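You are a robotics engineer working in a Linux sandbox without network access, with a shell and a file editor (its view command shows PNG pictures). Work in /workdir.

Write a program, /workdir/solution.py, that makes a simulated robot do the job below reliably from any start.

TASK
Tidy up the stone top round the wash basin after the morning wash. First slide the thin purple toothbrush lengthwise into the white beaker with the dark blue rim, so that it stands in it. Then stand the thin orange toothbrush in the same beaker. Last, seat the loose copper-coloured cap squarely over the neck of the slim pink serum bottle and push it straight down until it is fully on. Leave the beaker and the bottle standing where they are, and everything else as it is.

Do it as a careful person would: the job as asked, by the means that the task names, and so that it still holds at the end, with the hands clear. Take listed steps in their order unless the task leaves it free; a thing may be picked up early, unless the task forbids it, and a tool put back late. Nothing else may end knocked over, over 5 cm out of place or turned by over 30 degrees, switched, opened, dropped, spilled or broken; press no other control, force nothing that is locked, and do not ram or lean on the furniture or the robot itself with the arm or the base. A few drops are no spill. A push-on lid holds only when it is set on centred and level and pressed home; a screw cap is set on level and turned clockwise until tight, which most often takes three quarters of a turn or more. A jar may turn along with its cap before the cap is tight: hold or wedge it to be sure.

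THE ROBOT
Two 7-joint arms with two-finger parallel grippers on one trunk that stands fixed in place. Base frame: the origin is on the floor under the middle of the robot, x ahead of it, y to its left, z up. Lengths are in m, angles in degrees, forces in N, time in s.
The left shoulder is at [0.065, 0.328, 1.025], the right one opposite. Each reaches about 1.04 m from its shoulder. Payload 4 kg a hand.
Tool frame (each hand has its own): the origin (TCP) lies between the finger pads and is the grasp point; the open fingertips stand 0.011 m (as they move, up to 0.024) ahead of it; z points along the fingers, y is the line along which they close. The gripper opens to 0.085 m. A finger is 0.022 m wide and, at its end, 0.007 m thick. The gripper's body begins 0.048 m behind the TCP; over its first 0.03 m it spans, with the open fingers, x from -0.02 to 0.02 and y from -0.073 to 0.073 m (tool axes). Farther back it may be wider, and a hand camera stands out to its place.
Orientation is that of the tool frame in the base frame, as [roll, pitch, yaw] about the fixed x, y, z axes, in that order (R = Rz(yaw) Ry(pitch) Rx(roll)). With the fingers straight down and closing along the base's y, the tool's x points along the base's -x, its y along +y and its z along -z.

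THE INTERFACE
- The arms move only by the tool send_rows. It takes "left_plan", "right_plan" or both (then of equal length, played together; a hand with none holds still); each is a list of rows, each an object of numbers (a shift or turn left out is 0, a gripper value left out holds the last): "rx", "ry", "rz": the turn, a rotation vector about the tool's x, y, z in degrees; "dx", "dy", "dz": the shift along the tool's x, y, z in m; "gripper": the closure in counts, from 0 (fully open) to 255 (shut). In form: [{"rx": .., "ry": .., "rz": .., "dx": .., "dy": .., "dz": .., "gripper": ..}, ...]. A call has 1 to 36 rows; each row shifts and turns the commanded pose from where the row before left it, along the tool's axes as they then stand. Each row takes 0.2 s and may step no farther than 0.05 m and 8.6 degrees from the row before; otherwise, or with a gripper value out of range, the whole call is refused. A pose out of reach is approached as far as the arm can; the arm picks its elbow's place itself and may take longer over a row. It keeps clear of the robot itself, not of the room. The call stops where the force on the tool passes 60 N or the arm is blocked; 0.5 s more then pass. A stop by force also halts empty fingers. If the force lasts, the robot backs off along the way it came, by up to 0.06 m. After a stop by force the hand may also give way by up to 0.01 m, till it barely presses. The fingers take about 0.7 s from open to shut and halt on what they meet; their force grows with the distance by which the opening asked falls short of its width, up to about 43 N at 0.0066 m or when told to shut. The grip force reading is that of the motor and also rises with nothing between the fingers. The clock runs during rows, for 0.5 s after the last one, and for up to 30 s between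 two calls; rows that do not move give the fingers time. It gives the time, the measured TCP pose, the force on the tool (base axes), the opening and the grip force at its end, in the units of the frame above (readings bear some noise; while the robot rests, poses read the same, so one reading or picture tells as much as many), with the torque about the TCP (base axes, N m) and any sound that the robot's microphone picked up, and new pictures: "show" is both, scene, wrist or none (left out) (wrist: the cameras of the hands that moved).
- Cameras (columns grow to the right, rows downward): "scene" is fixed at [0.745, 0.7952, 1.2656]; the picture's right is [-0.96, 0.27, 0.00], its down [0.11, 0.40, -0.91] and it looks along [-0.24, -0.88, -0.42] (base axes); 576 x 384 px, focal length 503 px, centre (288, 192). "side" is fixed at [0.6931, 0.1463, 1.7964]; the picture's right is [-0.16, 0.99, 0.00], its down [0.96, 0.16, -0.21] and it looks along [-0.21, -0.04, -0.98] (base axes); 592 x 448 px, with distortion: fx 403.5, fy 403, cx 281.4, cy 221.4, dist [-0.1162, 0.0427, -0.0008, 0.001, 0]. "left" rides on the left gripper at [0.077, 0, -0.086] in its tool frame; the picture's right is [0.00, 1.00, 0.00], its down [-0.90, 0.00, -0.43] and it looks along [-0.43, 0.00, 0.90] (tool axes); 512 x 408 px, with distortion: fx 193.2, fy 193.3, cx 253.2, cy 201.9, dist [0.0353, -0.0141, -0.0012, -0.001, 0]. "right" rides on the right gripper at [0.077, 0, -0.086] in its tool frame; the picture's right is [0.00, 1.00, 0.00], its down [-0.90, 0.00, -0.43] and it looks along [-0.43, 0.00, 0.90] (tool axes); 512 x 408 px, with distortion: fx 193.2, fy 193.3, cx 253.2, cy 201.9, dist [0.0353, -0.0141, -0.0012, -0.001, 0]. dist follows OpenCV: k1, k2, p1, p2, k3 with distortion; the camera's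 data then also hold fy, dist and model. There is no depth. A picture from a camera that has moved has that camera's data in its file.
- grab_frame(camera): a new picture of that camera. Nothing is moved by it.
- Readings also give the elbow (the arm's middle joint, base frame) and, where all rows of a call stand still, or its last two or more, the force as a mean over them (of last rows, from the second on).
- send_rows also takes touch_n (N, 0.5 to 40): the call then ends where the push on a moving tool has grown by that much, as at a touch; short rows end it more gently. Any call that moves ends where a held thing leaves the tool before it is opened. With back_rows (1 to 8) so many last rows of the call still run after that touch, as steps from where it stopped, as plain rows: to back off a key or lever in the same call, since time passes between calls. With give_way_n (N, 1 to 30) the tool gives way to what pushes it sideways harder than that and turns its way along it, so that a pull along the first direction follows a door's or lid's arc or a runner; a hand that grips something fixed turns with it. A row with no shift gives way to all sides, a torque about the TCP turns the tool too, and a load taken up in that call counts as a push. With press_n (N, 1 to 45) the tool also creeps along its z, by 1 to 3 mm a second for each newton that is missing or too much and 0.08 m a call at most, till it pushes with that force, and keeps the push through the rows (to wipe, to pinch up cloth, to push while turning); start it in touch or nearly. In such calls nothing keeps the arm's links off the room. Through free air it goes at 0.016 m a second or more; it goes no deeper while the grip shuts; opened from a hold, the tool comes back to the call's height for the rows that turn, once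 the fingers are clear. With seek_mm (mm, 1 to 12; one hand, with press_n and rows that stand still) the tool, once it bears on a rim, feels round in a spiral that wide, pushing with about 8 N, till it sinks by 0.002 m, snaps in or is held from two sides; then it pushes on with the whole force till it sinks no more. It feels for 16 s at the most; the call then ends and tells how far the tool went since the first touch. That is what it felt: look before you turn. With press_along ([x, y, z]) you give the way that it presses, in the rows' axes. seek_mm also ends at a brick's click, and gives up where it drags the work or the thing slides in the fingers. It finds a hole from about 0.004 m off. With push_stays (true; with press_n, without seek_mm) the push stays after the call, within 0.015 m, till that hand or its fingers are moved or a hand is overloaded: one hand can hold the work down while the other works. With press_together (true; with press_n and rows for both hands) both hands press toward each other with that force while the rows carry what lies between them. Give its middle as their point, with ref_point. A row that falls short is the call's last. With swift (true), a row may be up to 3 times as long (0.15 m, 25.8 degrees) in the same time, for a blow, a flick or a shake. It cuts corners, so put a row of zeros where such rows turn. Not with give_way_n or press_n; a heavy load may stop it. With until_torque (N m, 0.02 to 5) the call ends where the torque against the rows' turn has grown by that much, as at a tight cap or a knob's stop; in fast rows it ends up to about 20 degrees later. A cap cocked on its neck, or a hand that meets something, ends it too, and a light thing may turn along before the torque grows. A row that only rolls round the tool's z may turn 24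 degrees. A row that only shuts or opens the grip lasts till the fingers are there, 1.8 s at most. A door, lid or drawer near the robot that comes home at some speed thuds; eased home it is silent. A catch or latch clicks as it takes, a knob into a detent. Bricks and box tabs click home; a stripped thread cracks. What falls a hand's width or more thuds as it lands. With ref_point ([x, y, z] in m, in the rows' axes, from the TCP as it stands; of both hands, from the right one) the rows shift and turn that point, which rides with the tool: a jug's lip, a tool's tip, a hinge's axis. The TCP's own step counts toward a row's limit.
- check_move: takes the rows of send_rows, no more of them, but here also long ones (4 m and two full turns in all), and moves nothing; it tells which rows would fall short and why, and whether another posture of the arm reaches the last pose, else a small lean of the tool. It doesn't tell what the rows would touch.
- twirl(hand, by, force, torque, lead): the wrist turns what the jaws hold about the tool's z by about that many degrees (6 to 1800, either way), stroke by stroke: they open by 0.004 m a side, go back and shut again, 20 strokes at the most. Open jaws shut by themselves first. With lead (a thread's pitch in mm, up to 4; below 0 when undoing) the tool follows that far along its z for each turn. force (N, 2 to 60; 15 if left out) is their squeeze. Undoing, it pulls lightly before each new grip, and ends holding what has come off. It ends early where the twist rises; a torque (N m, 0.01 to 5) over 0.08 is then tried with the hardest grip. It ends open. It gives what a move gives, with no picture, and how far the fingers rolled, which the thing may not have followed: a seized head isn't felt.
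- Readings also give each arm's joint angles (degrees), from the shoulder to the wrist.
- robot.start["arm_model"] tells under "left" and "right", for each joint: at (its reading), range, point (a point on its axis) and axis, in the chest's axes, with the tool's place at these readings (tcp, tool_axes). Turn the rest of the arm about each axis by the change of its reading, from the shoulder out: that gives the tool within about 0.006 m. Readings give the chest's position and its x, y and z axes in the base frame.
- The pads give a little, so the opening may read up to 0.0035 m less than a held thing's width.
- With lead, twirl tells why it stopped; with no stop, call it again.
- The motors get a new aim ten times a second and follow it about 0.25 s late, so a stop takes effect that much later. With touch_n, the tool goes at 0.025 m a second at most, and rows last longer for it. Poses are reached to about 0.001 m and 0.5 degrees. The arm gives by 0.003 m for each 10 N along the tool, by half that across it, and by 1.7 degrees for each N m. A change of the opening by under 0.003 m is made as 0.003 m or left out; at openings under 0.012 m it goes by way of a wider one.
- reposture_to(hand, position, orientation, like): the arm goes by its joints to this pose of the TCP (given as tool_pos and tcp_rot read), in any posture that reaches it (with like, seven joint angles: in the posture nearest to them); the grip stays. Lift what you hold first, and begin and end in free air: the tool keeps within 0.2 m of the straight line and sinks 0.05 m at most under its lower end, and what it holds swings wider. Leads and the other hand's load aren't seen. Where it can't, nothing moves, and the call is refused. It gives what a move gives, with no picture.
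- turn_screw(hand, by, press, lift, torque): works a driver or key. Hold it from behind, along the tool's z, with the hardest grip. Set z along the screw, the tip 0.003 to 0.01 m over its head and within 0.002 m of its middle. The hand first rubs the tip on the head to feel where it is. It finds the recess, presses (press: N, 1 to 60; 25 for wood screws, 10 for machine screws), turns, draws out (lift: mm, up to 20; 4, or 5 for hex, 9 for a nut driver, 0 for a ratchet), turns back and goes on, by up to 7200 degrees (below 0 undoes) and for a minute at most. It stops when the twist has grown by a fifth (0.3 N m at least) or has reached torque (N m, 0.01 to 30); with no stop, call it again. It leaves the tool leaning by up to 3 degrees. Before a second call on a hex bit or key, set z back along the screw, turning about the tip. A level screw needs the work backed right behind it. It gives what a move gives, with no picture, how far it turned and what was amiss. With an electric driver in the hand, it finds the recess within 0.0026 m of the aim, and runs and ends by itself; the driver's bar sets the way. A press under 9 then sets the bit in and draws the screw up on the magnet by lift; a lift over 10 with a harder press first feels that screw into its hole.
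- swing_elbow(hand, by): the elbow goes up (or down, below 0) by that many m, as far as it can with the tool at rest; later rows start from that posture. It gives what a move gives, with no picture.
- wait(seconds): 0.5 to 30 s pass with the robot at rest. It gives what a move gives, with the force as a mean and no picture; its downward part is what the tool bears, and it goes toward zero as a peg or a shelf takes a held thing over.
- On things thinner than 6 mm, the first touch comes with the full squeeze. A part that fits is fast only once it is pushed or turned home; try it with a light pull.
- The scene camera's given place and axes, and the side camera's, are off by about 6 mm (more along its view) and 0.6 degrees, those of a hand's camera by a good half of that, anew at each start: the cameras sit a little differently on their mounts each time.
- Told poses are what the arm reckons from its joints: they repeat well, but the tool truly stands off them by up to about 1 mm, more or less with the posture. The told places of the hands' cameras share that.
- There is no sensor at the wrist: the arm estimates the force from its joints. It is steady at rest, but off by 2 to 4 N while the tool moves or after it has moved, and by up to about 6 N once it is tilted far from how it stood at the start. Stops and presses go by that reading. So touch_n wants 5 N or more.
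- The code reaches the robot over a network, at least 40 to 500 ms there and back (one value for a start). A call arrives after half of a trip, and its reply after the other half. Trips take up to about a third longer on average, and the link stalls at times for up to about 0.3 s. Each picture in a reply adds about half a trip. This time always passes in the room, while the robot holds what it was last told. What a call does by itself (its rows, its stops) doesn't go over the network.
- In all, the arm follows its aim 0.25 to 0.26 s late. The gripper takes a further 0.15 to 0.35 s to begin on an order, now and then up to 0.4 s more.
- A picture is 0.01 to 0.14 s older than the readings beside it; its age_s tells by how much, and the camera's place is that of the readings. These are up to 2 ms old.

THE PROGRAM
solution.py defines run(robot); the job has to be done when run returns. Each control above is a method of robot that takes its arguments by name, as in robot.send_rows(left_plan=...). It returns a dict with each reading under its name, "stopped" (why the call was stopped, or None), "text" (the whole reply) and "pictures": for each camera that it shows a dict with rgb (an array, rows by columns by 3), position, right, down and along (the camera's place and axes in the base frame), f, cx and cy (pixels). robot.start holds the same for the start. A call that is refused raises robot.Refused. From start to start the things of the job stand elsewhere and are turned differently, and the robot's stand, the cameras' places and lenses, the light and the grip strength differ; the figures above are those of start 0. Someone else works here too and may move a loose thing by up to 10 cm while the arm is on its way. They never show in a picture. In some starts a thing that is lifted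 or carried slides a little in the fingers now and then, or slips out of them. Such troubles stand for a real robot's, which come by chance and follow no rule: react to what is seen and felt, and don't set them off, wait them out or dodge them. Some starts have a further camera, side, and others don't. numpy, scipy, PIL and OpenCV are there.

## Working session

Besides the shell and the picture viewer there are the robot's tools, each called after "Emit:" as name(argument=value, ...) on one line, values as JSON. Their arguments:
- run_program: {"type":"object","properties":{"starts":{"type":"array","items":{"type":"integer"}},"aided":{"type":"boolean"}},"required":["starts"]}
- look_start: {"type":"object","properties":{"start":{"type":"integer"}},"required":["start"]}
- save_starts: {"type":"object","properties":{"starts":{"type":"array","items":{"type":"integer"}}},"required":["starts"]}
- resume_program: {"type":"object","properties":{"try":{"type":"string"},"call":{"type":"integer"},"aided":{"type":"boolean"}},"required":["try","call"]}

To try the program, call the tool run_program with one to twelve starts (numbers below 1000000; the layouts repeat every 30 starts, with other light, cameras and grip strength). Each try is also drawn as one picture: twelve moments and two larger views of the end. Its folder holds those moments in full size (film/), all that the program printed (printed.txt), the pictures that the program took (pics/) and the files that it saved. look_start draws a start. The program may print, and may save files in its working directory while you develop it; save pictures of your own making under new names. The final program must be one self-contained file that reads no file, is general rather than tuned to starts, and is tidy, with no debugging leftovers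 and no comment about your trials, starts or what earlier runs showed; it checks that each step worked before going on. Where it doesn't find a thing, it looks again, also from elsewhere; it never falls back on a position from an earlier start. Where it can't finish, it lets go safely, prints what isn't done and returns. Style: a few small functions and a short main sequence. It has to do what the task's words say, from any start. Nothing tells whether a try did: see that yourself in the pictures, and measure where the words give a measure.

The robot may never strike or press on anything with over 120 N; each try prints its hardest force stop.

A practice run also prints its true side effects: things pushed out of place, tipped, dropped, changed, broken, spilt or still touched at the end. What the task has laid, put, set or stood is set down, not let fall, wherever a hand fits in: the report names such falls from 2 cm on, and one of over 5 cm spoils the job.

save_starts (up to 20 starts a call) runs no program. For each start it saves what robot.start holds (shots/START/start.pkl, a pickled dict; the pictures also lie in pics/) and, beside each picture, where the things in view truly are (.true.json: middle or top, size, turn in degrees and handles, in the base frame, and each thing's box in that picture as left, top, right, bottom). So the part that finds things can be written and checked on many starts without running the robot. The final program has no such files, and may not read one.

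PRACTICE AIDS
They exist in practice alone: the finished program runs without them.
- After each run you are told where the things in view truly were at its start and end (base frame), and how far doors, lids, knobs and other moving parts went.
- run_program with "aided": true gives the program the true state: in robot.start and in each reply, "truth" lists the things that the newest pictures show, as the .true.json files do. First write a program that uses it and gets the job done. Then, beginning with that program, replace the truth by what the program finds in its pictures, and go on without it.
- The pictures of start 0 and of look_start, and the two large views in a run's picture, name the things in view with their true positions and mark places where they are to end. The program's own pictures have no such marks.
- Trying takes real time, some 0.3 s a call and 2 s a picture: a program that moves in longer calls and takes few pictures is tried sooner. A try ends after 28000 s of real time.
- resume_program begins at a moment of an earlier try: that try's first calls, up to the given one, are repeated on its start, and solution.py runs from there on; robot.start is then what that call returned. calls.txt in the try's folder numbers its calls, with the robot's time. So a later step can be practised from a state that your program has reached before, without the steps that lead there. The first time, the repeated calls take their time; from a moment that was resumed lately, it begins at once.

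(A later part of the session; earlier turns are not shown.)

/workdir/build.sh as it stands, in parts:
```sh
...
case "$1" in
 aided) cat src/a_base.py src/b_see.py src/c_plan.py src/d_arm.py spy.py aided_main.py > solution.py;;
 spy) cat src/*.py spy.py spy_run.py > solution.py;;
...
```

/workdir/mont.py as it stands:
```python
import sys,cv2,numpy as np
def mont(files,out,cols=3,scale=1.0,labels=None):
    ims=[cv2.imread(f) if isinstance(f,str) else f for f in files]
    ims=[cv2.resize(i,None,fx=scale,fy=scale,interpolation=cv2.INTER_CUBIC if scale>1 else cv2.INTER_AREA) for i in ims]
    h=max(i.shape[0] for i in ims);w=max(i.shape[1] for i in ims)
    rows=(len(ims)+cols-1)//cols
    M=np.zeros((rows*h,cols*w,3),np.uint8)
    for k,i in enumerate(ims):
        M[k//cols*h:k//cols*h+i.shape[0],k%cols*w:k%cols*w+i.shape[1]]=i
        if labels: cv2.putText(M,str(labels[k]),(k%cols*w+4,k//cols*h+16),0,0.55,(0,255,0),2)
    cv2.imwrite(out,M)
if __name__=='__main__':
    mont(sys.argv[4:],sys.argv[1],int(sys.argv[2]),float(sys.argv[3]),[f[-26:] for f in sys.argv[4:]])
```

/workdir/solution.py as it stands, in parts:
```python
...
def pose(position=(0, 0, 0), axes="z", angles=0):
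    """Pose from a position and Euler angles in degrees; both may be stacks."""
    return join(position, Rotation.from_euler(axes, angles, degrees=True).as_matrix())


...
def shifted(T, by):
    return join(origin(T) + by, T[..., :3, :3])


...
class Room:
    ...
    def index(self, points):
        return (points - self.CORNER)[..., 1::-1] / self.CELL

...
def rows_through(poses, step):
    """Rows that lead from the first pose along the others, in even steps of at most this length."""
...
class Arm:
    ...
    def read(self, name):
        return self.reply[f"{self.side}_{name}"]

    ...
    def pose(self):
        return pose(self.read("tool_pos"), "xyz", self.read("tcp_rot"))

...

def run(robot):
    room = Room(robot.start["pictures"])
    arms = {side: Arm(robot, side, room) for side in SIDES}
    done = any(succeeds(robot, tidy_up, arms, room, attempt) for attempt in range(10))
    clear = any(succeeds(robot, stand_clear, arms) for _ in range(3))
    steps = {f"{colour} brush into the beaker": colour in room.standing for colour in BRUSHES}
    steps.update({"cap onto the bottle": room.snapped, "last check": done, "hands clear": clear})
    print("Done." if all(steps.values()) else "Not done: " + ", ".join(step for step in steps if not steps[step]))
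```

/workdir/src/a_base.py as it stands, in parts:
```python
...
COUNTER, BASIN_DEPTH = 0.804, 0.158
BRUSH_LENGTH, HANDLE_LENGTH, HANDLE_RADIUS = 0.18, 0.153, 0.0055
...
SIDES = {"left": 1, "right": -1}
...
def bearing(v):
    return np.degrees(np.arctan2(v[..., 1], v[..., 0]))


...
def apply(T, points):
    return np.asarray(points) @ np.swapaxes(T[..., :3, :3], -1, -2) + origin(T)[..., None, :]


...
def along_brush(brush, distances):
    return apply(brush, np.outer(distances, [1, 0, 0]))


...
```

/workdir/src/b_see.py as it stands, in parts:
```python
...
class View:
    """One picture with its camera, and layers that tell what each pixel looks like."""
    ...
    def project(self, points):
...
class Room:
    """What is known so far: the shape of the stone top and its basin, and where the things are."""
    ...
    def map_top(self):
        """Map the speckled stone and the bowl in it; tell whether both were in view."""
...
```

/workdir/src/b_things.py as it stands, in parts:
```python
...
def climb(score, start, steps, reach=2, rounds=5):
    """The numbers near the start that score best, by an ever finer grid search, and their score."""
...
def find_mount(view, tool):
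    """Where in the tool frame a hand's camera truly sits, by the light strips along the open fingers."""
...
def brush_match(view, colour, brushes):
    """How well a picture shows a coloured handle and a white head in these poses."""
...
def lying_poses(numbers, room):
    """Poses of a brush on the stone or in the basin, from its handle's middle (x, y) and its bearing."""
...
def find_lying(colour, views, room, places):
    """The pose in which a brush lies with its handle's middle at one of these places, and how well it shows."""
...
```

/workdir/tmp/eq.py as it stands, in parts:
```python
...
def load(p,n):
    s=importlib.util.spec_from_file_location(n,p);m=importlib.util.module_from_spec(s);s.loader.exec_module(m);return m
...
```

View /workdir/tmp/ends036.png

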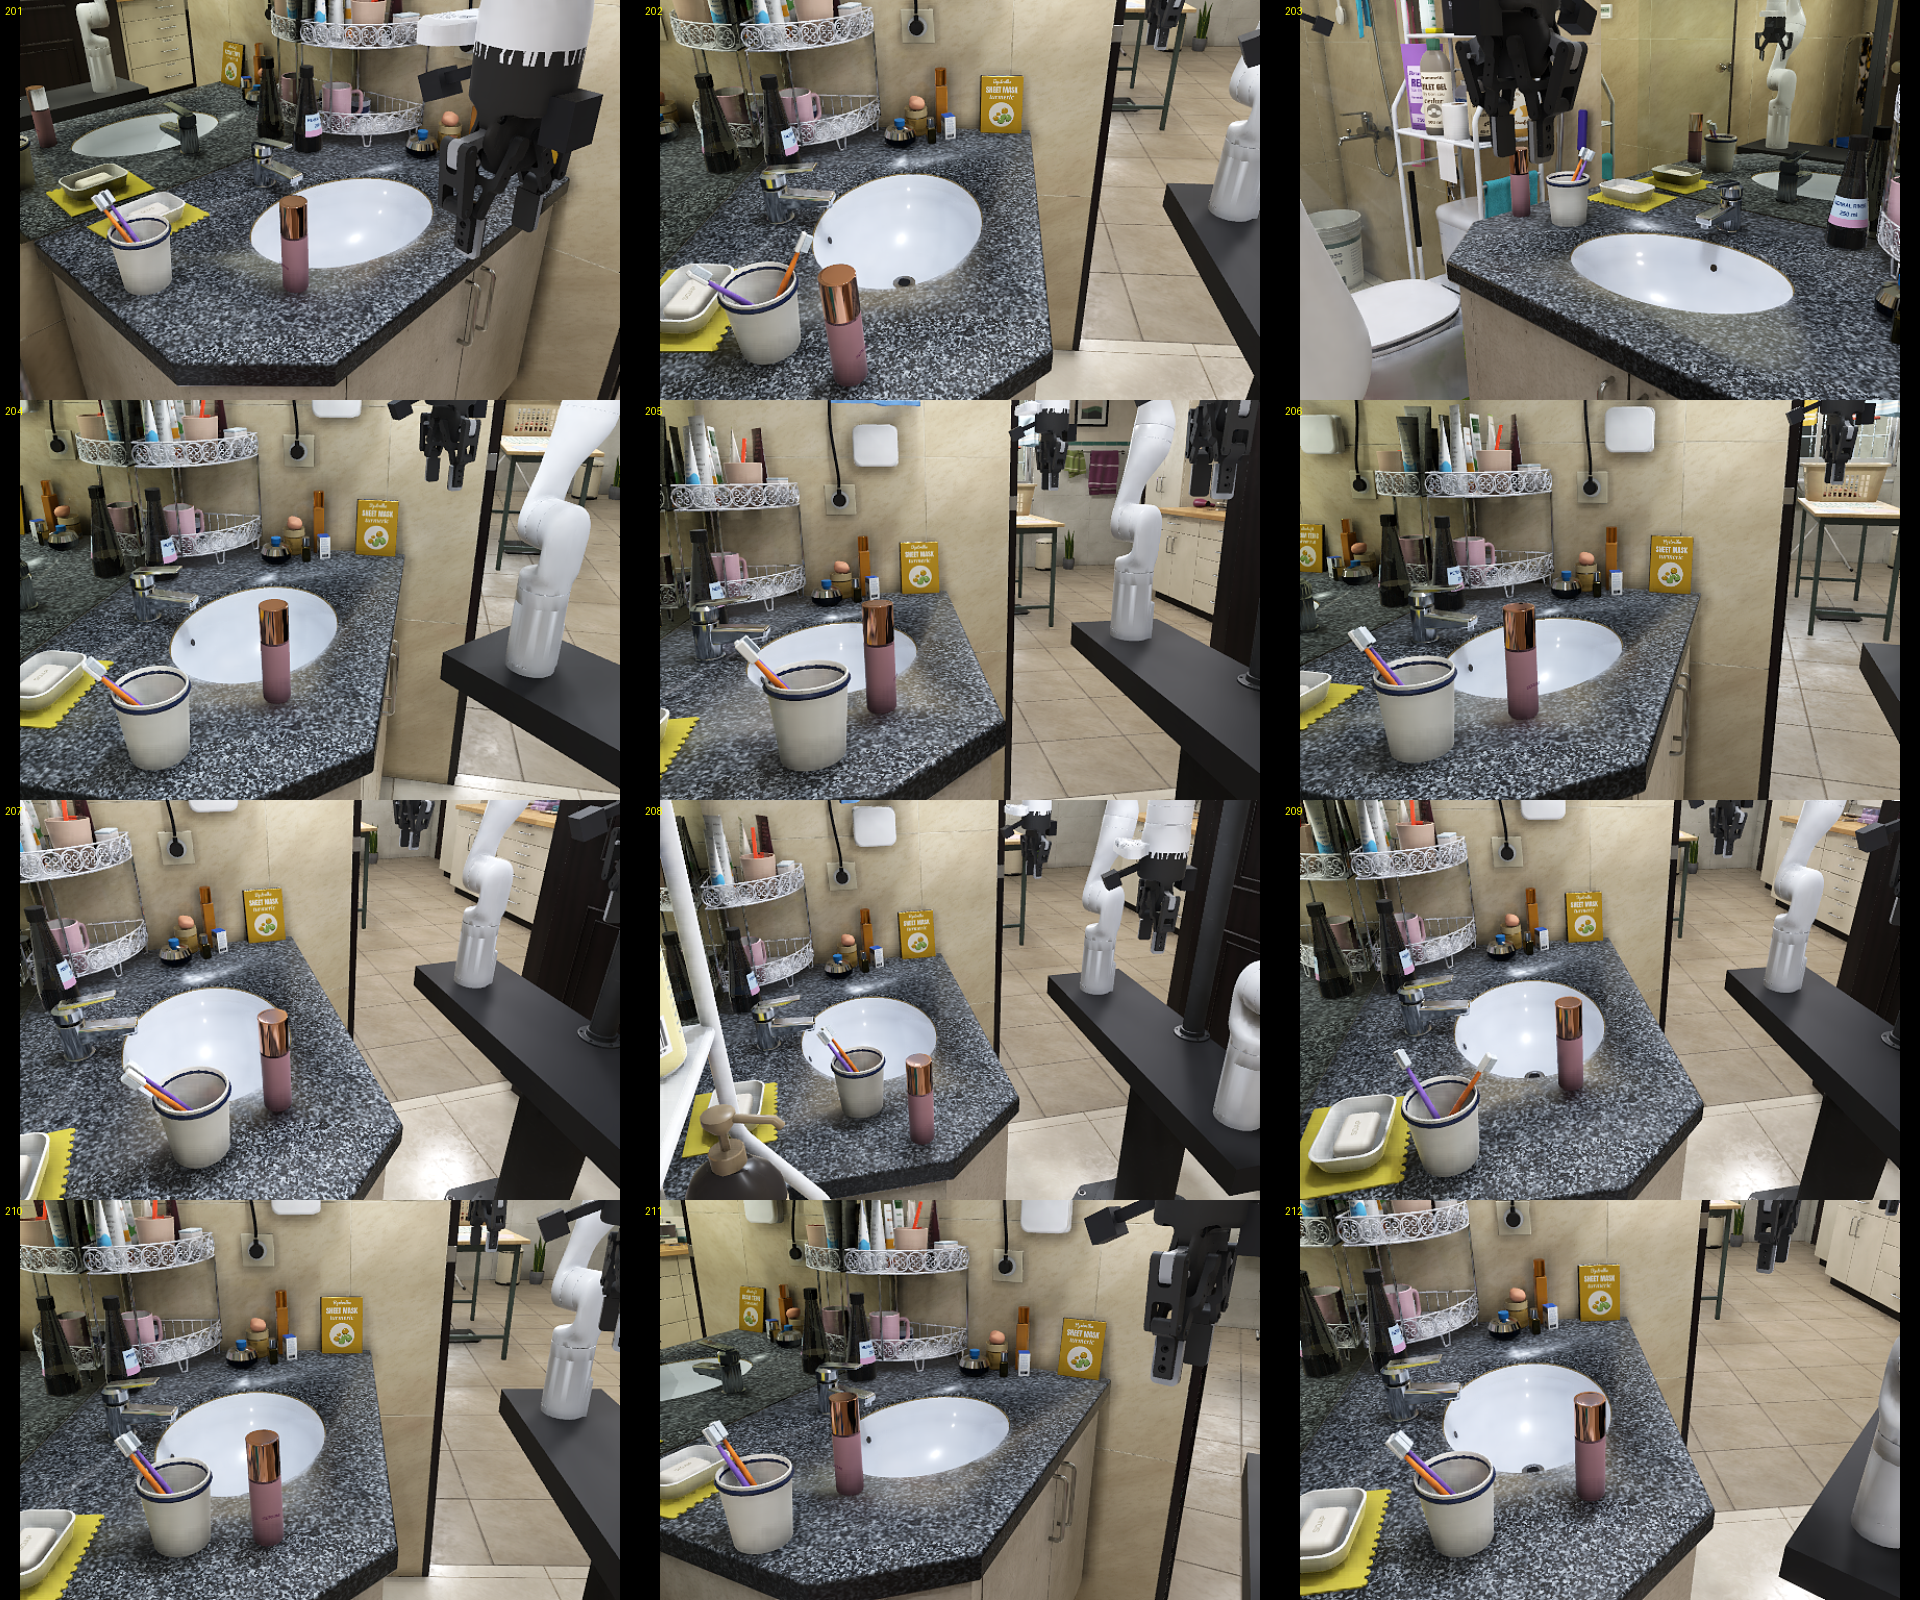

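```bash
cd /workdir && cat build.sh && python3 - <<'E'
src=open('tmp/solution_final_036.py').read()
src=src[:src.index('def run(robot):')]+'''
def run(robot):
    s=robot.start
    print({k:v for k,v in s.items() if k.startswith('right') or k=='stopped'})
    r=robot.grab_frame(camera='scene')
    for t in r.get('truth',[]): print(t)
    T=pose(s['right_tool_pos'],'xyz',s['right_tcp_rot'])
    print(np.round(T,3))
    for k in range(6):
        goal=shifted(T,np.array([-0.26*0.96,0,-0.96])*0.03)
        r=robot.send_rows(right_plan=rows_through([pose(s['right_tool_pos'],'xyz',s['right_tcp_rot']),goal],0.002),touch_n=7)
        s=r
        print(r['stopped'],r['right_tool_pos'],r['right_contact_force'],r['right_wrist_torque'],r['right_joint angles'])
        if not r['stopped']: break
    r=robot.grab_frame(camera='scene')
    for t in r.get('truth',[]): print(t)
'''
open('solution.py','w').write(src)
E
```

```text
#!/bin/sh
# usage: build.sh [aided|spy|final]
cd /workdir
case "$1" in
 aided) cat src/a_base.py src/b_see.py src/c_plan.py src/d_arm.py spy.py aided_main.py > solution.py;;
 spy) cat src/*.py spy.py spy_run.py > solution.py;;
 *) cat src/*.py > solution.py;;
esac
python3 -m py_compile solution.py && wc -l solution.py
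```

Emit:
resume_program(try="036_start204", call=51, aided=true)

```text
start 204: the program ran to its end; ended at 134 s after 8 calls; force stops 0; side effects: purple toothbrush is still touched; picture: runs/037_start204/film.png
truly, at the start (base frame, m): toothbrush middle [0.272, -0.519, 0.812], turned 54.0 degrees; white beaker top [0.766, -0.418, 0.808], turned -161.0 degrees; toothbrush middle [0.179, -0.725, 0.812], turned -128.0 degrees; serum bottle middle [0.569, -0.439, 0.871], turned -23.0 degrees; serum cap middle [0.643, -0.404, 0.831], turned -135.0 degrees
truly, at the end (base frame, m): toothbrush middle [0.774, -0.419, 0.897], turned 165.0 degrees; white beaker top [0.763, -0.418, 0.808], turned -161.0 degrees; toothbrush middle [0.179, -0.725, 0.812], turned -128.0 degrees; serum bottle middle [0.569, -0.439, 0.871], turned -23.0 degrees; toothbrush beaker middle [0.763, -0.418, 0.857], turned -161.0 degrees; serum cap middle [0.643, -0.404, 0.831], turned -135.0 degrees; soap bar middle [0.87, -0.661, 0.824], turned -135.0 degrees; soap dish middle [0.87, -0.661, 0.825], turned -135.0 degrees; silicone soap mat middle [0.876, -0.672, 0.806], turned -131.0 degrees; shampoo bottle middle [1.139, -0.243, 1.022], turned -60.0 degrees; cleaning cloth middle [1.129, -0.313, 0.738], its own corners [[1.052, -0.249, 0.657], [1.186, -0.384, 0.662], [1.206, -0.361, 0.678], [1.064, -0.239, 0.684]], 12% lying open; basin tap lever middle [0.64, -0.828, 0.9], turned to -0.0 degrees (shut 0.0, open 25.0); cream cleaner bottle middle [1.204, -0.33, 1.055], turned -65.0 degrees
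truly, parts that move: switch box cover turns from 0 (shut) to 120 (open) degrees: -0 at the start, -0 to -0 on the way, -0 at the end; vanity left door turns from 0 (shut) to 100 (open) degrees: 0 at the start, 0 to 0 on the way, 0 at the end; basin tap lever turns from 0 (shut) to 25 (open) degrees: -0 at the start, -0 to -0 on the way, -0 at the end; vanity right door turns from 0 (shut) to 84 (open) degrees: 0 at the start, 0 to 0 on the way, 0 at the end
 on the row's line, as far along as the tool got [0.7789, -0.4198, 0.9735] [2.4, 1.2, -0.2] [-0.02, 0.15, -0.19] [1.5, 40.2, 5.2, 108.0, -17.2, -38.3, 6.3]
stopped in row 5 (right hand): the force on the tool changed by as much as was asked; the commanded pose now lies on the row's line, as far along as the tool got [0.7787, -0.4197, 0.9733] [2.9, 1.9, 0.9] [-0.07, 0.23, -0.28] [1.6, 40.4, 5.2, 108.1, -17.1, -38.9, 6.1]
{'name': 'toothbrush', 'centre': [0.774, -0.419, 0.897], 'size': [0.18, 0.011, 0.016], 'yaw': 165.0, 'tilt': 74, 'foot_top_z': [0.808, 0.985]}
{'name': 'white beaker', 'top': [0.763, -0.418, 0.808], 'size': [0.055, 0.055], 'yaw': -161.0}
{'name': 'toothbrush', 'centre': [0.179, -0.725, 0.812], 'size': [0.18, 0.011, 0.016], 'yaw': -128.0, 'tilt': 0, 'foot_top_z': [0.804, 0.82]}
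{'name': 'serum bottle', 'centre': [0.569, -0.439, 0.871], 'size': [0.044, 0.044, 0.135], 'yaw': -23.0, 'tilt': 0, 'foot_top_z': [0.804, 0.939]}
{'name': 'toothbrush beaker', 'centre': [0.763, -0.418, 0.857], 'size': [0.096, 0.091, 0.105], 'yaw': -161.0, 'tilt': 0, 'foot_top_z': [0.804, 0.909]}
{'name': 'serum cap', 'centre': [0.643, -0.404, 0.831], 'size': [0.044, 0.044, 0.055], 'yaw': -135.0, 'tilt': 0, 'foot_top_z': [0.804, 0.859]}
{'name': 'soap bar', 'centre': [0.87, -0.661, 0.824], 'size': [0.078, 0.05, 0.024], 'yaw': -135.0, 'tilt': 0, 'foot_top_z': [0.812, 0.836]}
{'name': 'soap dish', 'centre': [0.87, -0.661, 0.825], 'size': [0.135, 0.095, 0.034], 'yaw': -135.0, 'tilt': 0, 'foot_top_z': [0.808, 0.842]}
{'name': 'silicone soap mat', 'centre': [0.876, -0.672, 0.806], 'size': [0.19, 0.15, 0.004], 'yaw': -131.0, 'tilt': 0, 'foot_top_z': [0.804, 0.808]}
{'name': 'shampoo bottle', 'centre': [1.139, -0.243, 1.022], 'size': [0.086, 0.059, 0.204], 'yaw': -60.0, 'tilt': 0, 'foot_top_z': [0.92, 1.124]}
{'name': 'cleaning cloth', 'centre': [1.129, -0.313, 0.738], 'corners': [[1.19, -0.387, 0.807], [1.207, -0.365, 0.753], [1.064, -0.239, 0.684], [1.052, -0.249, 0.657]], 'top_z': 0.81, 'own_corners': [[1.052, -0.249, 0.657], [1.186, -0.384, 0.662], [1.206, -0.361, 0.678], [1.064, -0.239, 0.684]], 'lies_open': 0.12}
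{'name': 'basin tap lever', 'centre': [0.64, -0.828, 0.9], 'handles': [[0.599, -0.787, 0.918]], 'moves': 'turns', 'axis': [0.71, 0.71, 0.0], 'pivot': [0.657, -0.845, 0.884], 'now': -0.0, 'shut_open': [0.0, 25.0]}
{'name': 'cream cleaner bottle', 'centre': [1.204, -0.33, 1.055], 'size': [0.088, 0.054, 0.271], 'yaw': -65.0, 'tilt': 0, 'foot_top_z': [0.92, 1.191]}
```

```bash
cd /workdir && cp tmp/solution_final_036.py solution.py && grep -v "^{'name'" runs/037_start204/printed.txt | cut -c1-700; grep "toothbrush'" runs/037_start204/printed.txt | head -1;  cat runs/037_start204/calls.txt | tail -9
```

```text
{'stopped': "stopped in row 23 (right hand): the force on the tool changed by as much as was asked; the commanded pose now lies on the row's line, as far along as the tool got", 'right_tool_pos': [0.7792, -0.4198, 0.9751], 'right_tcp_rot': [-179.8, -70.1, -15.2], 'right_contact_force': [3.4, 1.3, 0.9], 'right_wrist_torque': [-0.1, 0.37, -0.3], 'right_opening': 0.0099, 'right_grasp_force': 20.5, 'right_joint angles': [1.3, 40.1, 4.9, 107.9, -17.3, -38.2, 6.4], 'right_elbow': [0.3309, -0.3289, 1.3461], "right joints allow a turn about the tool's z of": [340.0, -350.0]}
[[ 0.328 -0.259  0.908  0.779]
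 [-0.089 -0.966 -0.243 -0.42 ]
 [ 0.94  -0.001 -0.34   0.975]
 [ 0.     0.     0.     1.   ]]
stopped in row 5 (right hand): the force on the tool changed by as much as was asked; the commanded pose now lies on the row's line, as far along as the tool got [0.7791, -0.4196, 0.9749] [2.4, 1.4, 0.5] [-0.07, 0.28, -0.24] [1.3, 40.2, 4.9, 108.1, -17.2, -38.9, 6.2]
stopped in row 5 (right hand): the force on the tool changed by as much as was asked; the commanded pose now lies on the row's line, as far along as the tool got [0.7789, -0.4198, 0.9748] [3.6, 0.9, 0.3] [-0.06, 0.26, -0.21] [1.2, 40.0, 4.9, 107.9, -17.2, -38.0, 6.2]
stopped in row 6 (right hand): the force on the tool changed by as much as was asked; the commanded pose now lies on the row's line, as far along as the tool got [0.7789, -0.4192, 0.9742] [1.8, 1.6, 0.7] [-0.03, 0.17, -0.14] [1.7, 40.0, 5.4, 107.8, -17.7, -37.6, 6.7]
stopped in row 6 (right hand): the force on the tool changed by as much as was asked; the commanded pose now lies on the row's line, as far along as the tool got [0.7786, -0.4199, 0.9741] [2.8, 1.5, -0.8] [-0.05, 0.15, -0.22] [1.5, 40.1, 5.2, 108.0, -17.3, -38.2, 6.3]
stopped in row 6 (right hand): the force on the tool changed by as much as was asked; the commanded pose now lies on the row's line, as far along as the tool got [0.7789, -0.4198, 0.9735] [2.4, 1.2, -0.2] [-0.02, 0.15, -0.19] [1.5, 40.2, 5.2, 108.0, -17.2, -38.3, 6.3]
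stopped in row 5 (right hand): the force on the tool changed by as much as was asked; the commanded pose now lies on the row's line, as far along as the tool got [0.7787, -0.4197, 0.9733] [2.9, 1.9, 0.9] [-0.07, 0.23, -0.28] [1.6, 40.4, 5.2, 108.1, -17.1, -38.9, 6.1]
{'name': 'toothbrush', 'centre': [0.778, -0.419, 0.897], 'size': [0.18, 0.011, 0.016], 'yaw': 165.0, 'tilt': 76, 'foot_top_z': [0.808, 0.987]}
51 123.3 s send_rows
52 123.4 s grab_frame
53 125.1 s send_rows
54 126.6 s send_rows
55 128.3 s send_rows
56 130.1 s send_rows
57 131.7 s send_rows
58 133.4 s send_rows
59 133.5 s grab_frame
```

```bash
cd /workdir && python3 - <<'E'
from PIL import Image, ImageDraw
d='runs/036_start204/pics/'
import os
print(sorted(f for f in os.listdir(d) if f.endswith('.png'))[40:])
fs=['023_right','048_right','051_right','057_right','063_scene','065_scene']
W=Image.new('RGB',(600*3,420*2))
for i,f in enumerate(fs):
    im=Image.open(d+f+'.png').convert('RGB'); ImageDraw.Draw(im).text((5,5),f,fill=(255,255,0)); W.paste(im,((i%3)*600,(i//3)*420))
W.save('tmp/a.png')
E
```

```text
['144_right.png', '147_right.png', '151_right.png', '155_right.png', '159_right.png', '163_right.png', '165_right.png', '167_right.png', '170_right.png', '172_right.png', '176_right.png', '179_right.png', '182_right.png', '188_right.png', '189_scene.png', '193_scene.png', '208_right.png', '210_right.png', '212_right.png', '215_right.png', '217_right.png', '221_right.png', '225_right.png', '228_right.png', '232_right.png', '233_scene.png', '237_scene.png', '242_scene.png', '248_right.png', '252_right.png', '256_right.png', '260_right.png', '261_scene.png', '265_scene.png', '270_scene.png', '276_right.png', '279_right.png', '282_right.png', '287_right.png', '298_right.png', '300_right.png']
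```

View /workdir/tmp/a.png

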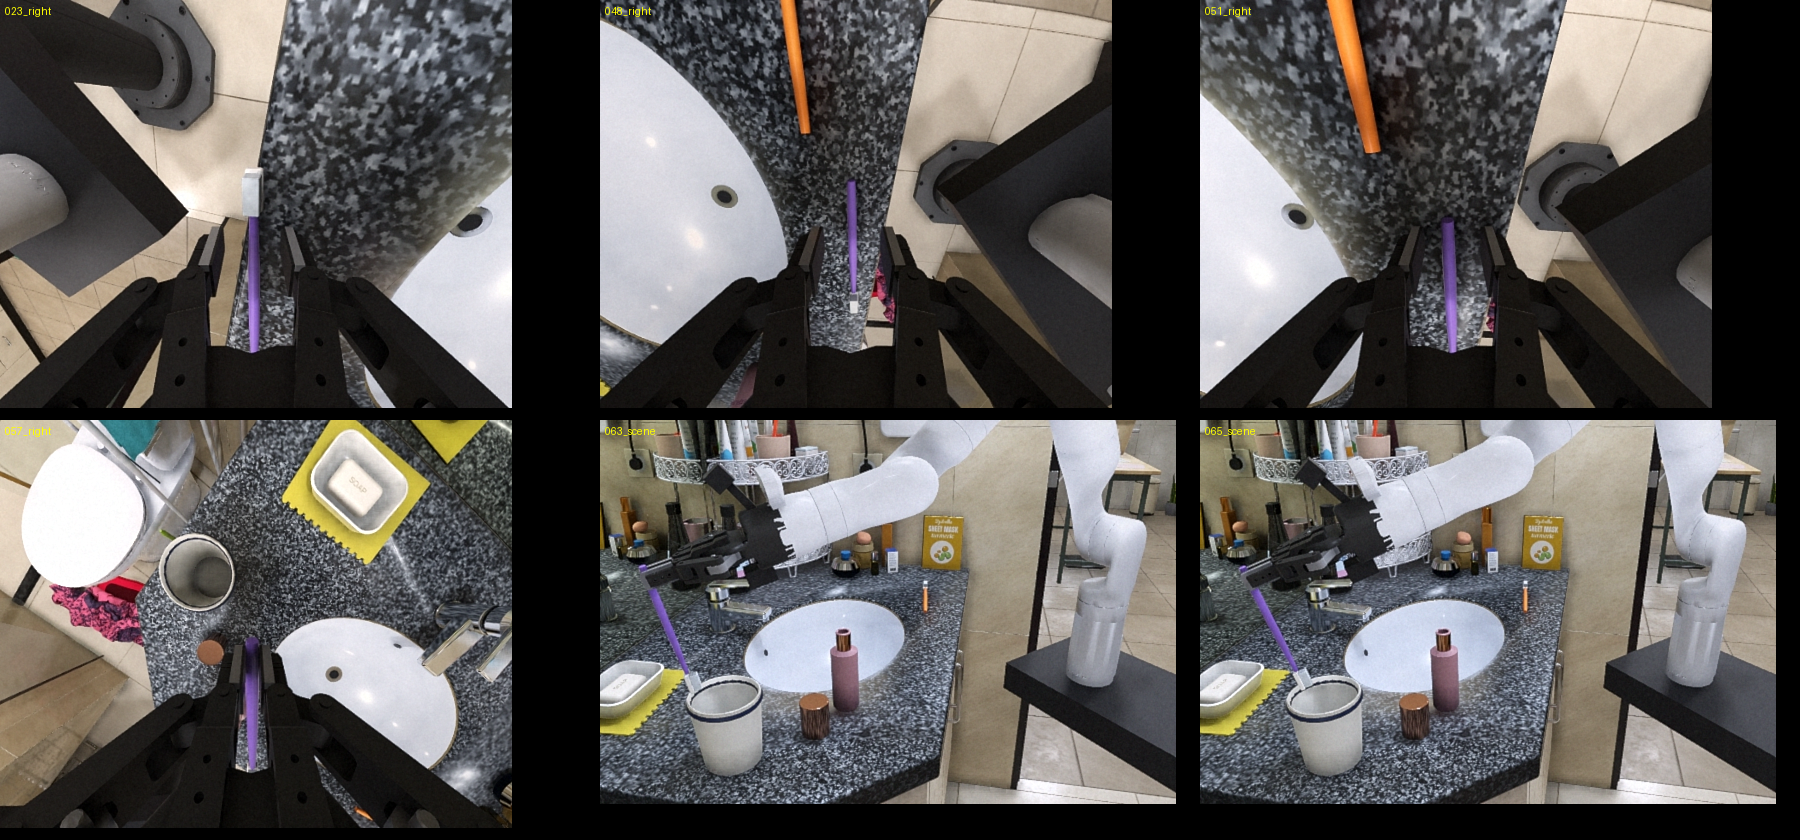

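```bash
cd /workdir && cat dev.py | head -80; cat runs/036_start204/pics/048_right.json; ls; ls tmp | head -100; ls shots | wc -l; ls runs | wc -l
```

```text
import pickle,json,glob,numpy as np,cv2
from mont import mont
def load(s): return pickle.load(open(f'/workdir/shots/{s}/start.pkl','rb'))
def project(pic,P):
    d=np.asarray(P,float)-pic['position']
    z=d@pic['along'];z=np.where(z>0.01,z,np.nan)
    x=d@pic['right']/z;y=d@pic['down']/z
    k1,k2,p1,p2,k3=pic.get('dist',np.zeros(5))
    r=x*x+y*y; r=np.where(r<3.2,r,np.nan)
    g=1+k1*r+k2*r*r+k3*r**3
    u=x*g+2*p1*x*y+p2*(r+2*x*x);v=y*g+p1*(r+2*y*y)+2*p2*x*y
    return np.nan_to_num(np.stack([pic['f']*u+pic['cx'],pic.get('fy',pic['f'])*v+pic['cy']],-1),nan=-1e4)
def ortho(pic,z=0.804,res=0.003,xr=(-0.2,1.4),yr=(-1.1,1.1)):
    X,Y=np.meshgrid(np.arange(xr[1],xr[0],-res),np.arange(yr[1],yr[0],-res),indexing='ij')
    uv=project(pic,np.stack([X,Y,np.full_like(X,z)],-1)).astype(np.float32)
    im=cv2.remap(pic['rgb'][...,::-1].copy(),uv[...,0],uv[...,1],cv2.INTER_LINEAR)
    for x in np.arange(-0.2,1.41,0.2):
        r=int((xr[1]-x)/res);cv2.line(im,(0,r),(9999,r),(0,160,0),1);cv2.putText(im,f'{x:.1f}',(0,r),0,0.4,(0,255,255))
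    for y in np.arange(-1,1.1,0.2):
        c=int((yr[1]-y)/res);cv2.line(im,(c,0),(c,9999),(0,160,0),1);cv2.putText(im,f'{y:.1f}',(c,30),0,0.4,(0,255,255))
    return im
def truth(s):
    """true things of a start: purple/orange (tail, dir), beaker, bottle, cap"""
    T={}
    br={}
    for k in (s%30,s%30+30,s%30+60,s%30+90,s):
        for f in glob.glob(f'/workdir/shots/{k}/pics/*.true.json'):
            for t in json.load(open(f))['things']:
                if t['name']=='toothbrush': br[tuple(np.round(t['centre'],1))+(round(t['yaw']/5),)]=t
                if t['name']=='white beaker': T['beaker']=np.array(t['top'])
                if t['name']=='serum bottle': T['bottle']=np.array(t['centre'])
                if t['name']=='serum cap': T['cap']=np.array(t['centre'])
    pic=load(s%30)['pictures']['side']
    for t in br.values():
        a=np.radians(t['yaw']);u=np.array([np.cos(a),np.sin(a),0]);tail=np.array(t['centre'])-0.09*u;tail[2]=0.8095
        uv=project(pic,tail+np.outer(np.linspace(0.01,0.14,20),u))
        best={}
        hsv=cv2.cvtColor(pic['rgb'],cv2.COLOR_RGB2HSV_FULL).astype(int)
        pm=((hsv[...,0]>175)&(hsv[...,0]<210)&(hsv[...,1]>80)).astype(np.uint8);om=((hsv[...,0]>8)&(hsv[...,0]<28)&(hsv[...,1]>120)).astype(np.uint8)
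        sc=[cv2.remap(cv2.dilate(m,np.ones((15,15))),uv[None,:,0].astype('f'),uv[None,:,1].astype('f'),0).sum() for m in (pm,om)]
        T['purple' if sc[0]>sc[1] else 'orange']=(tail,u)
    extra={13:(0.69,0.19),16:(0.69,0.283),22:(0.69,0.16),26:(0.69,0.25)}
    if 'cap' not in T: T['cap_missing']=True
    return T
def log(run):
    L=pickle.load(open(f'/workdir/runs/{run}/log.pkl','rb'))
    for e in L: e['pic']['rgb']=cv2.imdecode(e['pic']['rgb'],1)
    return L
def show(run,tags,cams=('left','right'),cols=3,scale=1,out='tmp/a.png'):
    L=[e for r in run.split() for e in log(r) if e['tag'] in tags.split() and e['cam'] in cams]
    mont([e['pic']['rgb'][...,::-1].copy() for e in L],out,cols,scale,[e['tag'] for e in L])
{"position": [0.1924, -0.6457, 0.9843], "right": [-0.7637, 0.6455, 0.0026], "down": [0.5829, 0.6879, 0.4325], "along": [0.2773, 0.3319, -0.9016], "f": 193.2, "cx": 253.2, "cy": 201.9, "fy": 193.3, "dist": [0.0353, -0.0141, -0.0012, -0.001, 0], "model": "radial", "age_s": 0.024}NOTES.md
__pycache__
aided_main.py
build.sh
cstat.py
dev.py
drop.py
dropcap.py
ev.py
exp1.py
exp2.py
exp_main.py
fail_in.py
hops.sh
lib.py
mont.py
pics
rep.sh
runs
shots
solution.py
spy.py
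spy_run.py
src
start0
sub.py
summ.py
t1.py
t2.py
tmp
C.pkl
SR.pkl
a.png
a.txt
a0.png
a1.png
b.png
b.txt
b1.py
beaker.txt
before_wrap.py
bottle.txt
c1.py
c10.py
c11.py
c2.py
c3.py
c4.py
c5.py
c6.py
c7.py
c8.py
c9.py
c_plan_try.py
cal.py
cap.txt
e1.py
e10.py
e11.py
e12.py
e13.py
e14.py
e15.py
e16.py
e17.py
e18.py
e19.py
e2.py
e20.py
e3.py
e4.py
e5.py
e6.py
e7.py
e8.py
e9.py
edge.py
ends036.png
eq.py
f1.py
f1a.txt
f1b.txt
fk.py
j3.py
l1.py
m.png
m1.py
m2.py
m3.py
mk.py
o0.txt
o1.txt
p1.py
r1.py
s1.py
s2.py
s3.py
s4.py
solution_final_036.py
src_v1
src_v2
src_v3
src_v4
src_v5
src_v6
src_v7
tidy1.py
v1.py
v2.py
40
154
```

```bash
cd /workdir && cat spy.py spy_run.py; cat ev.py | head -80; nproc
```

```text
import pickle,time
LOG=[];TR={};TAG=['start'];HELD=[None];OUT=[]
def say(*a): OUT.append(' '.join(map(str,a)))
class Spy:
    """development wrapper: logs calls, pictures and truth"""
    def __init__(s,robot): s.r=robot;s.start=robot.start;s.Refused=robot.Refused;s.last=robot.start;s.n=0;s.note(robot.start,'start',{})
    def note(s,r,name,k):
        if 'left_tool_pos' in r: s.last=r
        for t in r.get('truth') or []:
            n={'white beaker':'beaker','serum bottle':'bottle','serum cap':'cap'}.get(t['name'])
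            if t['name']=='toothbrush':
                both=[x for x in r['truth'] if x['name']=='toothbrush']
                n=('purple','orange')[both.index(t)] if len(both)==2 else min(('purple','orange'),key=lambda c:np.linalg.norm(np.array(TR[c]['centre'])-t['centre'])-(0.9 if c==HELD[0] and t['centre'][2]>0.83 and np.linalg.norm(np.array(TR[{'purple':'orange','orange':'purple'}[c]]['centre'])-t['centre'])>0.02 else 0) if c in TR else 9)
            if n:
                if n in TR and n!=HELD[0]:
                    d=np.array(t.get('centre',t.get('top')))-TR[n].get('centre',TR[n].get('top'))
                    if np.linalg.norm(d)>0.003: say('CHANGE',n,np.round(d,3),'yaw',TR[n].get('yaw'),t.get('yaw'),'tilt',t.get('tilt'),'t',TR[n]['t'],s.last['t'],TAG[0])
                TR[n]=dict(t,t=s.last['t'])
        for cam,p in (r.get('pictures') or {}).items():
            q=dict(p);q['rgb']=cv2.imencode('.png',p['rgb'])[1]
            LOG.append(dict(cam=cam,pic=q,tag=TAG[0],truth=dict(TR),t=s.last['t'],read={a:b for a,b in s.last.items() if a.endswith(('_pos','_rot','opening'))}))
        if name not in('start','grab_frame'):
            h=k.get('hand') or ('left' if 'left_plan' in k else 'right')
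            say(f"  #{s.n} {r['t']:.1f} {name[:5]} {h[0]} {r[h+'_tool_pos']} F{r[h+'_contact_force']} op{r[h+'_opening']} q{[int(x) for x in r[h+'_joint angles']]}",(r['stopped'] or '').replace('the force on the tool changed by as much as was asked','TOUCH').split('; the commanded')[0][:110],r.get('heard') or '')
    def __getattr__(s,name):
        def f(**k):
            s.n+=1
            try: r=getattr(s.r,name)(**k)
            except s.Refused as e: say('REFUSED',name,str(e)[:400],k if name!='send_rows' else '');raise
            s.note(r,name,k);return r
        return f
def dump():
    pickle.dump(LOG,open('log.pkl','wb'));open('trace.txt','w').write('\n'.join(OUT)+'\n')

def _wrap(name,show=None):
    f=globals()[name]
    def g(*a,**k):
        old=TAG[0]
        if not show or name in('sight_neck','pick_up'): TAG[0]=name+':'+next((x for x in a if isinstance(x,str)),'')
        try: r=f(*a,**k)
        except Setback as e:
            if not getattr(e,'said',0): say('SETBACK',name,e);e.said=1
            raise
        finally: TAG[0]=old
        if show:
            try: show(r,*a,*k.values())
            except Exception as e: say("SPYERR",name,repr(e))
        return r
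    globals()[name]=g
def _tp(n): t=TR[n];return np.array(t.get('centre',t.get('top')))
Q=[0]
def _q(r,*a): Q[0]=round(float(r[1]),2)
_wrap('find_round',_q);_wrap('find_fallen_cap',lambda r,views,*a:(_q(r),say('FALLEN',np.round(r[0][:3,2],2),'mouth',[[np.round(mouth_match(v,r[0])-mouth_match(v,turned_over(r[0])),2).item() for v in views]],'true',TR.get('cap',{}).get('yaw'),TR.get('cap',{}).get('tilt'))));_wrap('find_lying',_q)
def _loc(r,name,views,room,places):
    say('LOCATE',name,len(views),r,'q',Q[0],np.round(room.place(name),3) if r else '',np.round((room.place(name)-_tp(name))[:2 if name in ROUND else 3]*1000,1) if r and name in TR else '')
def _pick(r,arms,room,name,*a): HELD[0]=name;say('PICKED',name,r[0].side,'relay' if isinstance(r[2],np.ndarray) else r[2])
_wrap('inspect_fallen_cap',lambda r,arm,room,views:say('STATE',np.round(room.things['cap'][:3,2],2),'true',TR.get('cap',{}).get('yaw'),TR.get('cap',{}).get('tilt')))
for n in('survey','look_again','inspect_beaker','inspect_cap','press_cap','line_up','slide_in','slip_on','push_home','stand_brush','seat_cap','let_go','stand_clear'): _wrap(n)
_wrap('locate',_loc);_wrap('pick_up',_pick)
_wrap('find_turn',lambda r,c,v,tool,grip:say('TURN',r,'tail-true',np.round((np.array(TR[c]['centre'])-along_brush(tool@np.linalg.inv(turned_grip(grip,r or 0)),[0.09])[0])*1000,1) if c in TR else ''))
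_wrap('find_standing',lambda r,c,v,room:say('STANDING',c,r and (np.round(origin(room.things[c])-room.place('beaker'),3),np.round(room.things[c][:3,0],2)),TR.get(c,{}).get('yaw'),TR.get(c,{}).get('foot_top_z')))
_wrap('sight_neck',lambda r,arm,room,tilt:say('SIGHT err',np.round((origin(r)+_tp('cap')-origin(arm.pose)-_tp('bottle'))[:2]*1000,1) if 'cap' in TR else '','tilt',tilt,TR.get('cap',{}).get('tilt')))
def _mv(r,name,views,room):
    f=np.array([origin(find_round(name,[v],at_height(room.around(name),COUNTER))[0]) for v in views]);c=MATCHES[name](views[1],f)-MATCHES[name](views[0],f)
    say('MOVED',r,np.round(c,2),round(norm(f[1]-f[0])*1000),round(float(min(-c[0],c[1])*(norm(f[1]-f[0])>.035)),2))
_wrap('has_moved',_mv)
_cheap=cheapest
def cheapest(o):
    o=list(o);b=min(o,key=lambda x:x[0]);say('COST',round(float(b[0]),1),b[1] if isinstance(b[1],str) else '');return _cheap(o)
_run=run
def run(robot):
    try: _run(Spy(robot))
    finally: dump()
import dev,time,sys,glob,os,pickle
from mont import mont
exec(''.join(open(f).read() for f in sorted(glob.glob('/workdir/src/[a-d]*.py'))))
np.set_printoptions(precision=1,suppress=True,linewidth=200)
def runs(*pats): return [os.path.basename(os.path.dirname(p)) for pat in pats for p in sorted(glob.glob(f'/workdir/runs/{pat}*/log.pkl'))]
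RUNS=runs('009','010','011','013','015')
def tpos(e,n):
    t=e['truth'][n];return np.array(t.get('centre',t.get('top')))
def crop(e,P,half,size=200):
    v=View(e['pic']);c=v.project(P);h=half*v.focal[0]/((P-v.eye)@v.axes[2]);k=size/2/h
    M=np.array([[k,0,size/2-k*c[0]],[0,k,size/2-k*c[1]]])
    return v,M,cv2.warpAffine(e['pic']['rgb'][...,::-1].copy(),M,(size,size),flags=cv2.INTER_CUBIC)
def flat(e,P,half,size=200):
    v=View(e['pic']);g=np.linspace(half,-half,size);G=np.stack([*np.meshgrid(g,g,indexing='ij'),np.zeros((size,size))],-1)+P
    uv=np.float32(v.project(G));return cv2.remap(e['pic']['rgb'][...,::-1].copy(),uv[...,0],uv[...,1],cv2.INTER_CUBIC)
def tool(e,c=None):
    c=c or e['cam'];return pose(e['read'][c+'_tool_pos'],'xyz',e['read'][c+'_tcp_rot'])
def views(r,keep):
    L=dev.log(r);off={e['cam']:find_mount(View(e['pic']),tool(e)) for e in L[:4] if e['t']==0 and e['cam'] in SIDES}
    out=[]
    for e in L:
        if keep(e):
            v=View(e['pic']);v.rgb=e['pic']['rgb']
            if e['cam'] in SIDES: v.eye=apply(tool(e),[off[e['cam']]])[0]
            e['run']=r;out.append((e,v))
    return out
def tbrush(e,c):
    t=e['truth'][c];lo,hi=t['foot_top_z'];p=np.arcsin(np.clip((hi-lo-0.012)/0.177,0,1)) if hi-lo>0.03 else 0
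    ax=heading(t['yaw'])*np.cos(p)+UP*np.sin(p);return brush_pose(np.array(t['centre'])-0.09*ax,ax)
def data(keep):
    out=[]
    for e in pickle.load(open('/workdir/tmp/D.pkl','rb')):
        if keep(e): e['pic']['rgb']=cv2.imdecode(e['pic']['rgb'],1);out.append((e,View(e['pic'])))
    return out
def inview(v,P,m=8):
    uv=v.project(P);return bool(((uv>m)&(uv<np.array(v.layers['light'].shape[1::-1])-m)).all())
2
```

```bash
cd /workdir && cat > tmp/h1.py <<'E'
import sys;sys.path.insert(0,'/workdir')
from ev import *
import json
def pic(d,f):
    p=json.load(open(f'{d}/{f}.json'));p['rgb']=cv2.imread(f'{d}/{f}.png')[...,::-1].copy()
    for k in('position','right','down','along'):p[k]=np.array(p[k])
    return p
MOUNT=np.eye(4);MOUNT[:3,:3]=np.array([[0,1,0],[-0.9026,0,-0.4305],[-0.4305,0,0.9026]]).T;MOUNT[:3,3]=[0.077,0,-0.086]
def toolof(p):
    C=np.eye(4);C[:3,:3]=np.array([p['right'],p['down'],p['along']]).T;C[:3,3]=p['position'];return C@np.linalg.inv(MOUNT)
def runviews(run):
    d=f'/workdir/runs/{run}/pics'
    start={c:pic(d,'000_'+c) for c in('scene','side','left','right') if os.path.exists(f'{d}/000_{c}.json')}
    off={c:find_mount(View(start[c]),toolof(start[c])) for c in SIDES}
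    def get(f):
        p=pic(d,f);v=View(p);v.rgb=p['rgb'];c=f.split('_')[1]
        if c in SIDES:v.eye=apply(toolof(p),[off[c]])[0]
        return v
    return start,get
if __name__=='__main__':
    start,get=runviews('036_start204')
    room=Room(start);room.views+=[get(f) for f in('007_right','011_right','014_right')];room.map_top()
    np.set_printoptions(precision=3)
    c0=np.array([0.29,-0.52,COUNTER])
    ims=[]
    for f in '029 031 034 036 038 043 048 051 084 087 089 091 094 103 106 111 113 115 117 121 130 133 137 140 142 144 147 155 159 163 165 167 170 172 179 182 188'.split():
        v=get(f+'_right')
        T,q=find_lying('purple',[v],room,room.top)
        if T is None or q<0.3: print(f,None);continue
        mid=along_brush(T,[HANDLE_LENGTH/2])[0];b=bearing(T[:3,0])
        res=[climb(lambda n:brush_match(v,'purple',lying_poses(n,room)),[*mid[:2],b+fl],[0.008,0.008,4],rounds=4) for fl in(0,180)]
        print(f,mid,round(b),[round(r[1],2) for r in res])
        P=along_brush(T,[0.09])[0];cc=v.project(P);h=0.12*v.focal[0]/((P-v.eye)@v.axes[2]);k=150/h
        M=np.array([[k,0,150-k*cc[0]],[0,k,150-k*cc[1]]]);im=cv2.warpAffine(v.rgb[...,::-1].copy(),M,(300,300),flags=cv2.INTER_CUBIC)
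        cv2.putText(im,f'{f} {round(b)} {res[0][1]:.2f} {res[1][1]:.2f}',(3,14),0,0.5,(0,255,0));ims.append(im)
    mont(ims,'tmp/a.png',6,1)
E
cat mont.py; python3 tmp/h1.py
```

```text
import sys,cv2,numpy as np
def mont(files,out,cols=3,scale=1.0,labels=None):
    ims=[cv2.imread(f) if isinstance(f,str) else f for f in files]
    ims=[cv2.resize(i,None,fx=scale,fy=scale,interpolation=cv2.INTER_CUBIC if scale>1 else cv2.INTER_AREA) for i in ims]
    h=max(i.shape[0] for i in ims);w=max(i.shape[1] for i in ims)
    rows=(len(ims)+cols-1)//cols
    M=np.zeros((rows*h,cols*w,3),np.uint8)
    for k,i in enumerate(ims):
        M[k//cols*h:k//cols*h+i.shape[0],k%cols*w:k%cols*w+i.shape[1]]=i
        if labels: cv2.putText(M,str(labels[k]),(k%cols*w+4,k//cols*h+16),0,0.55,(0,255,0),2)
    cv2.imwrite(out,M)
if __name__=='__main__':
    mont(sys.argv[4:],sys.argv[1],int(sys.argv[2]),float(sys.argv[3]),[f[-26:] for f in sys.argv[4:]])
029 None
031 None
034 None
036 None
038 [ 0.279 -0.544  0.809] -130 [np.float32(0.97), np.float32(0.88)]
043 None
048 [ 0.279 -0.543  0.809] 52 [np.float32(1.26), np.float32(1.16)]
051 [ 0.277 -0.544  0.809] -130 [np.float32(1.05), np.float32(0.98)]
084 [ 0.279 -0.543  0.809] 50 [np.float32(1.32), np.float32(1.02)]
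087 None
089 [ 0.28  -0.544  0.809] -132 [np.float32(0.62), np.float32(0.49)]
091 [ 0.28  -0.544  0.809] 50 [np.float32(0.83), np.float32(0.41)]
094 [ 0.248 -0.58   0.809] 47 [np.float32(0.33), np.float32(0.32)]
103 [ 0.278 -0.542  0.809] 49 [np.float32(1.56), np.float32(1.13)]
106 [ 0.277 -0.543  0.809] 49 [np.float32(1.54), np.float32(0.96)]
111 None
113 None
115 [ 0.296 -0.55   0.809] 50 [np.float32(1.18), np.float32(0.69)]
117 [ 0.295 -0.55   0.809] -130 [np.float32(0.69), np.float32(0.62)]
121 [ 0.295 -0.551  0.809] -131 [np.float32(1.06), np.float32(1.06)]
130 [ 0.294 -0.548  0.809] 49 [np.float32(1.58), np.float32(1.04)]
133 [ 0.292 -0.55   0.809] 48 [np.float32(1.54), np.float32(0.96)]
137 None
140 None
142 [ 0.314 -0.54   0.809] 51 [np.float32(1.03), np.float32(0.57)]
144 [ 0.258 -0.609  0.809] 52 [np.float32(0.43), np.float32(0.41)]
147 [ 0.305 -0.549  0.809] -133 [np.float32(0.81), np.float32(0.81)]
155 [ 0.311 -0.539  0.809] 51 [np.float32(1.53), np.float32(1.0)]
159 [ 0.311 -0.539  0.809] 50 [np.float32(1.49), np.float32(0.96)]
163 None
165 None
167 None
170 None
172 [ 0.287 -0.531  0.809] -129 [np.float32(0.59), np.float32(0.52)]
179 [ 0.291 -0.521  0.809] 52 [np.float32(1.29), np.float32(1.01)]
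182 [ 0.286 -0.529  0.809] 53 [np.float32(1.01), np.float32(1.01)]
188 [ 0.429 -0.446  0.809] 172 [np.float32(0.84), np.float32(0.78)]
```

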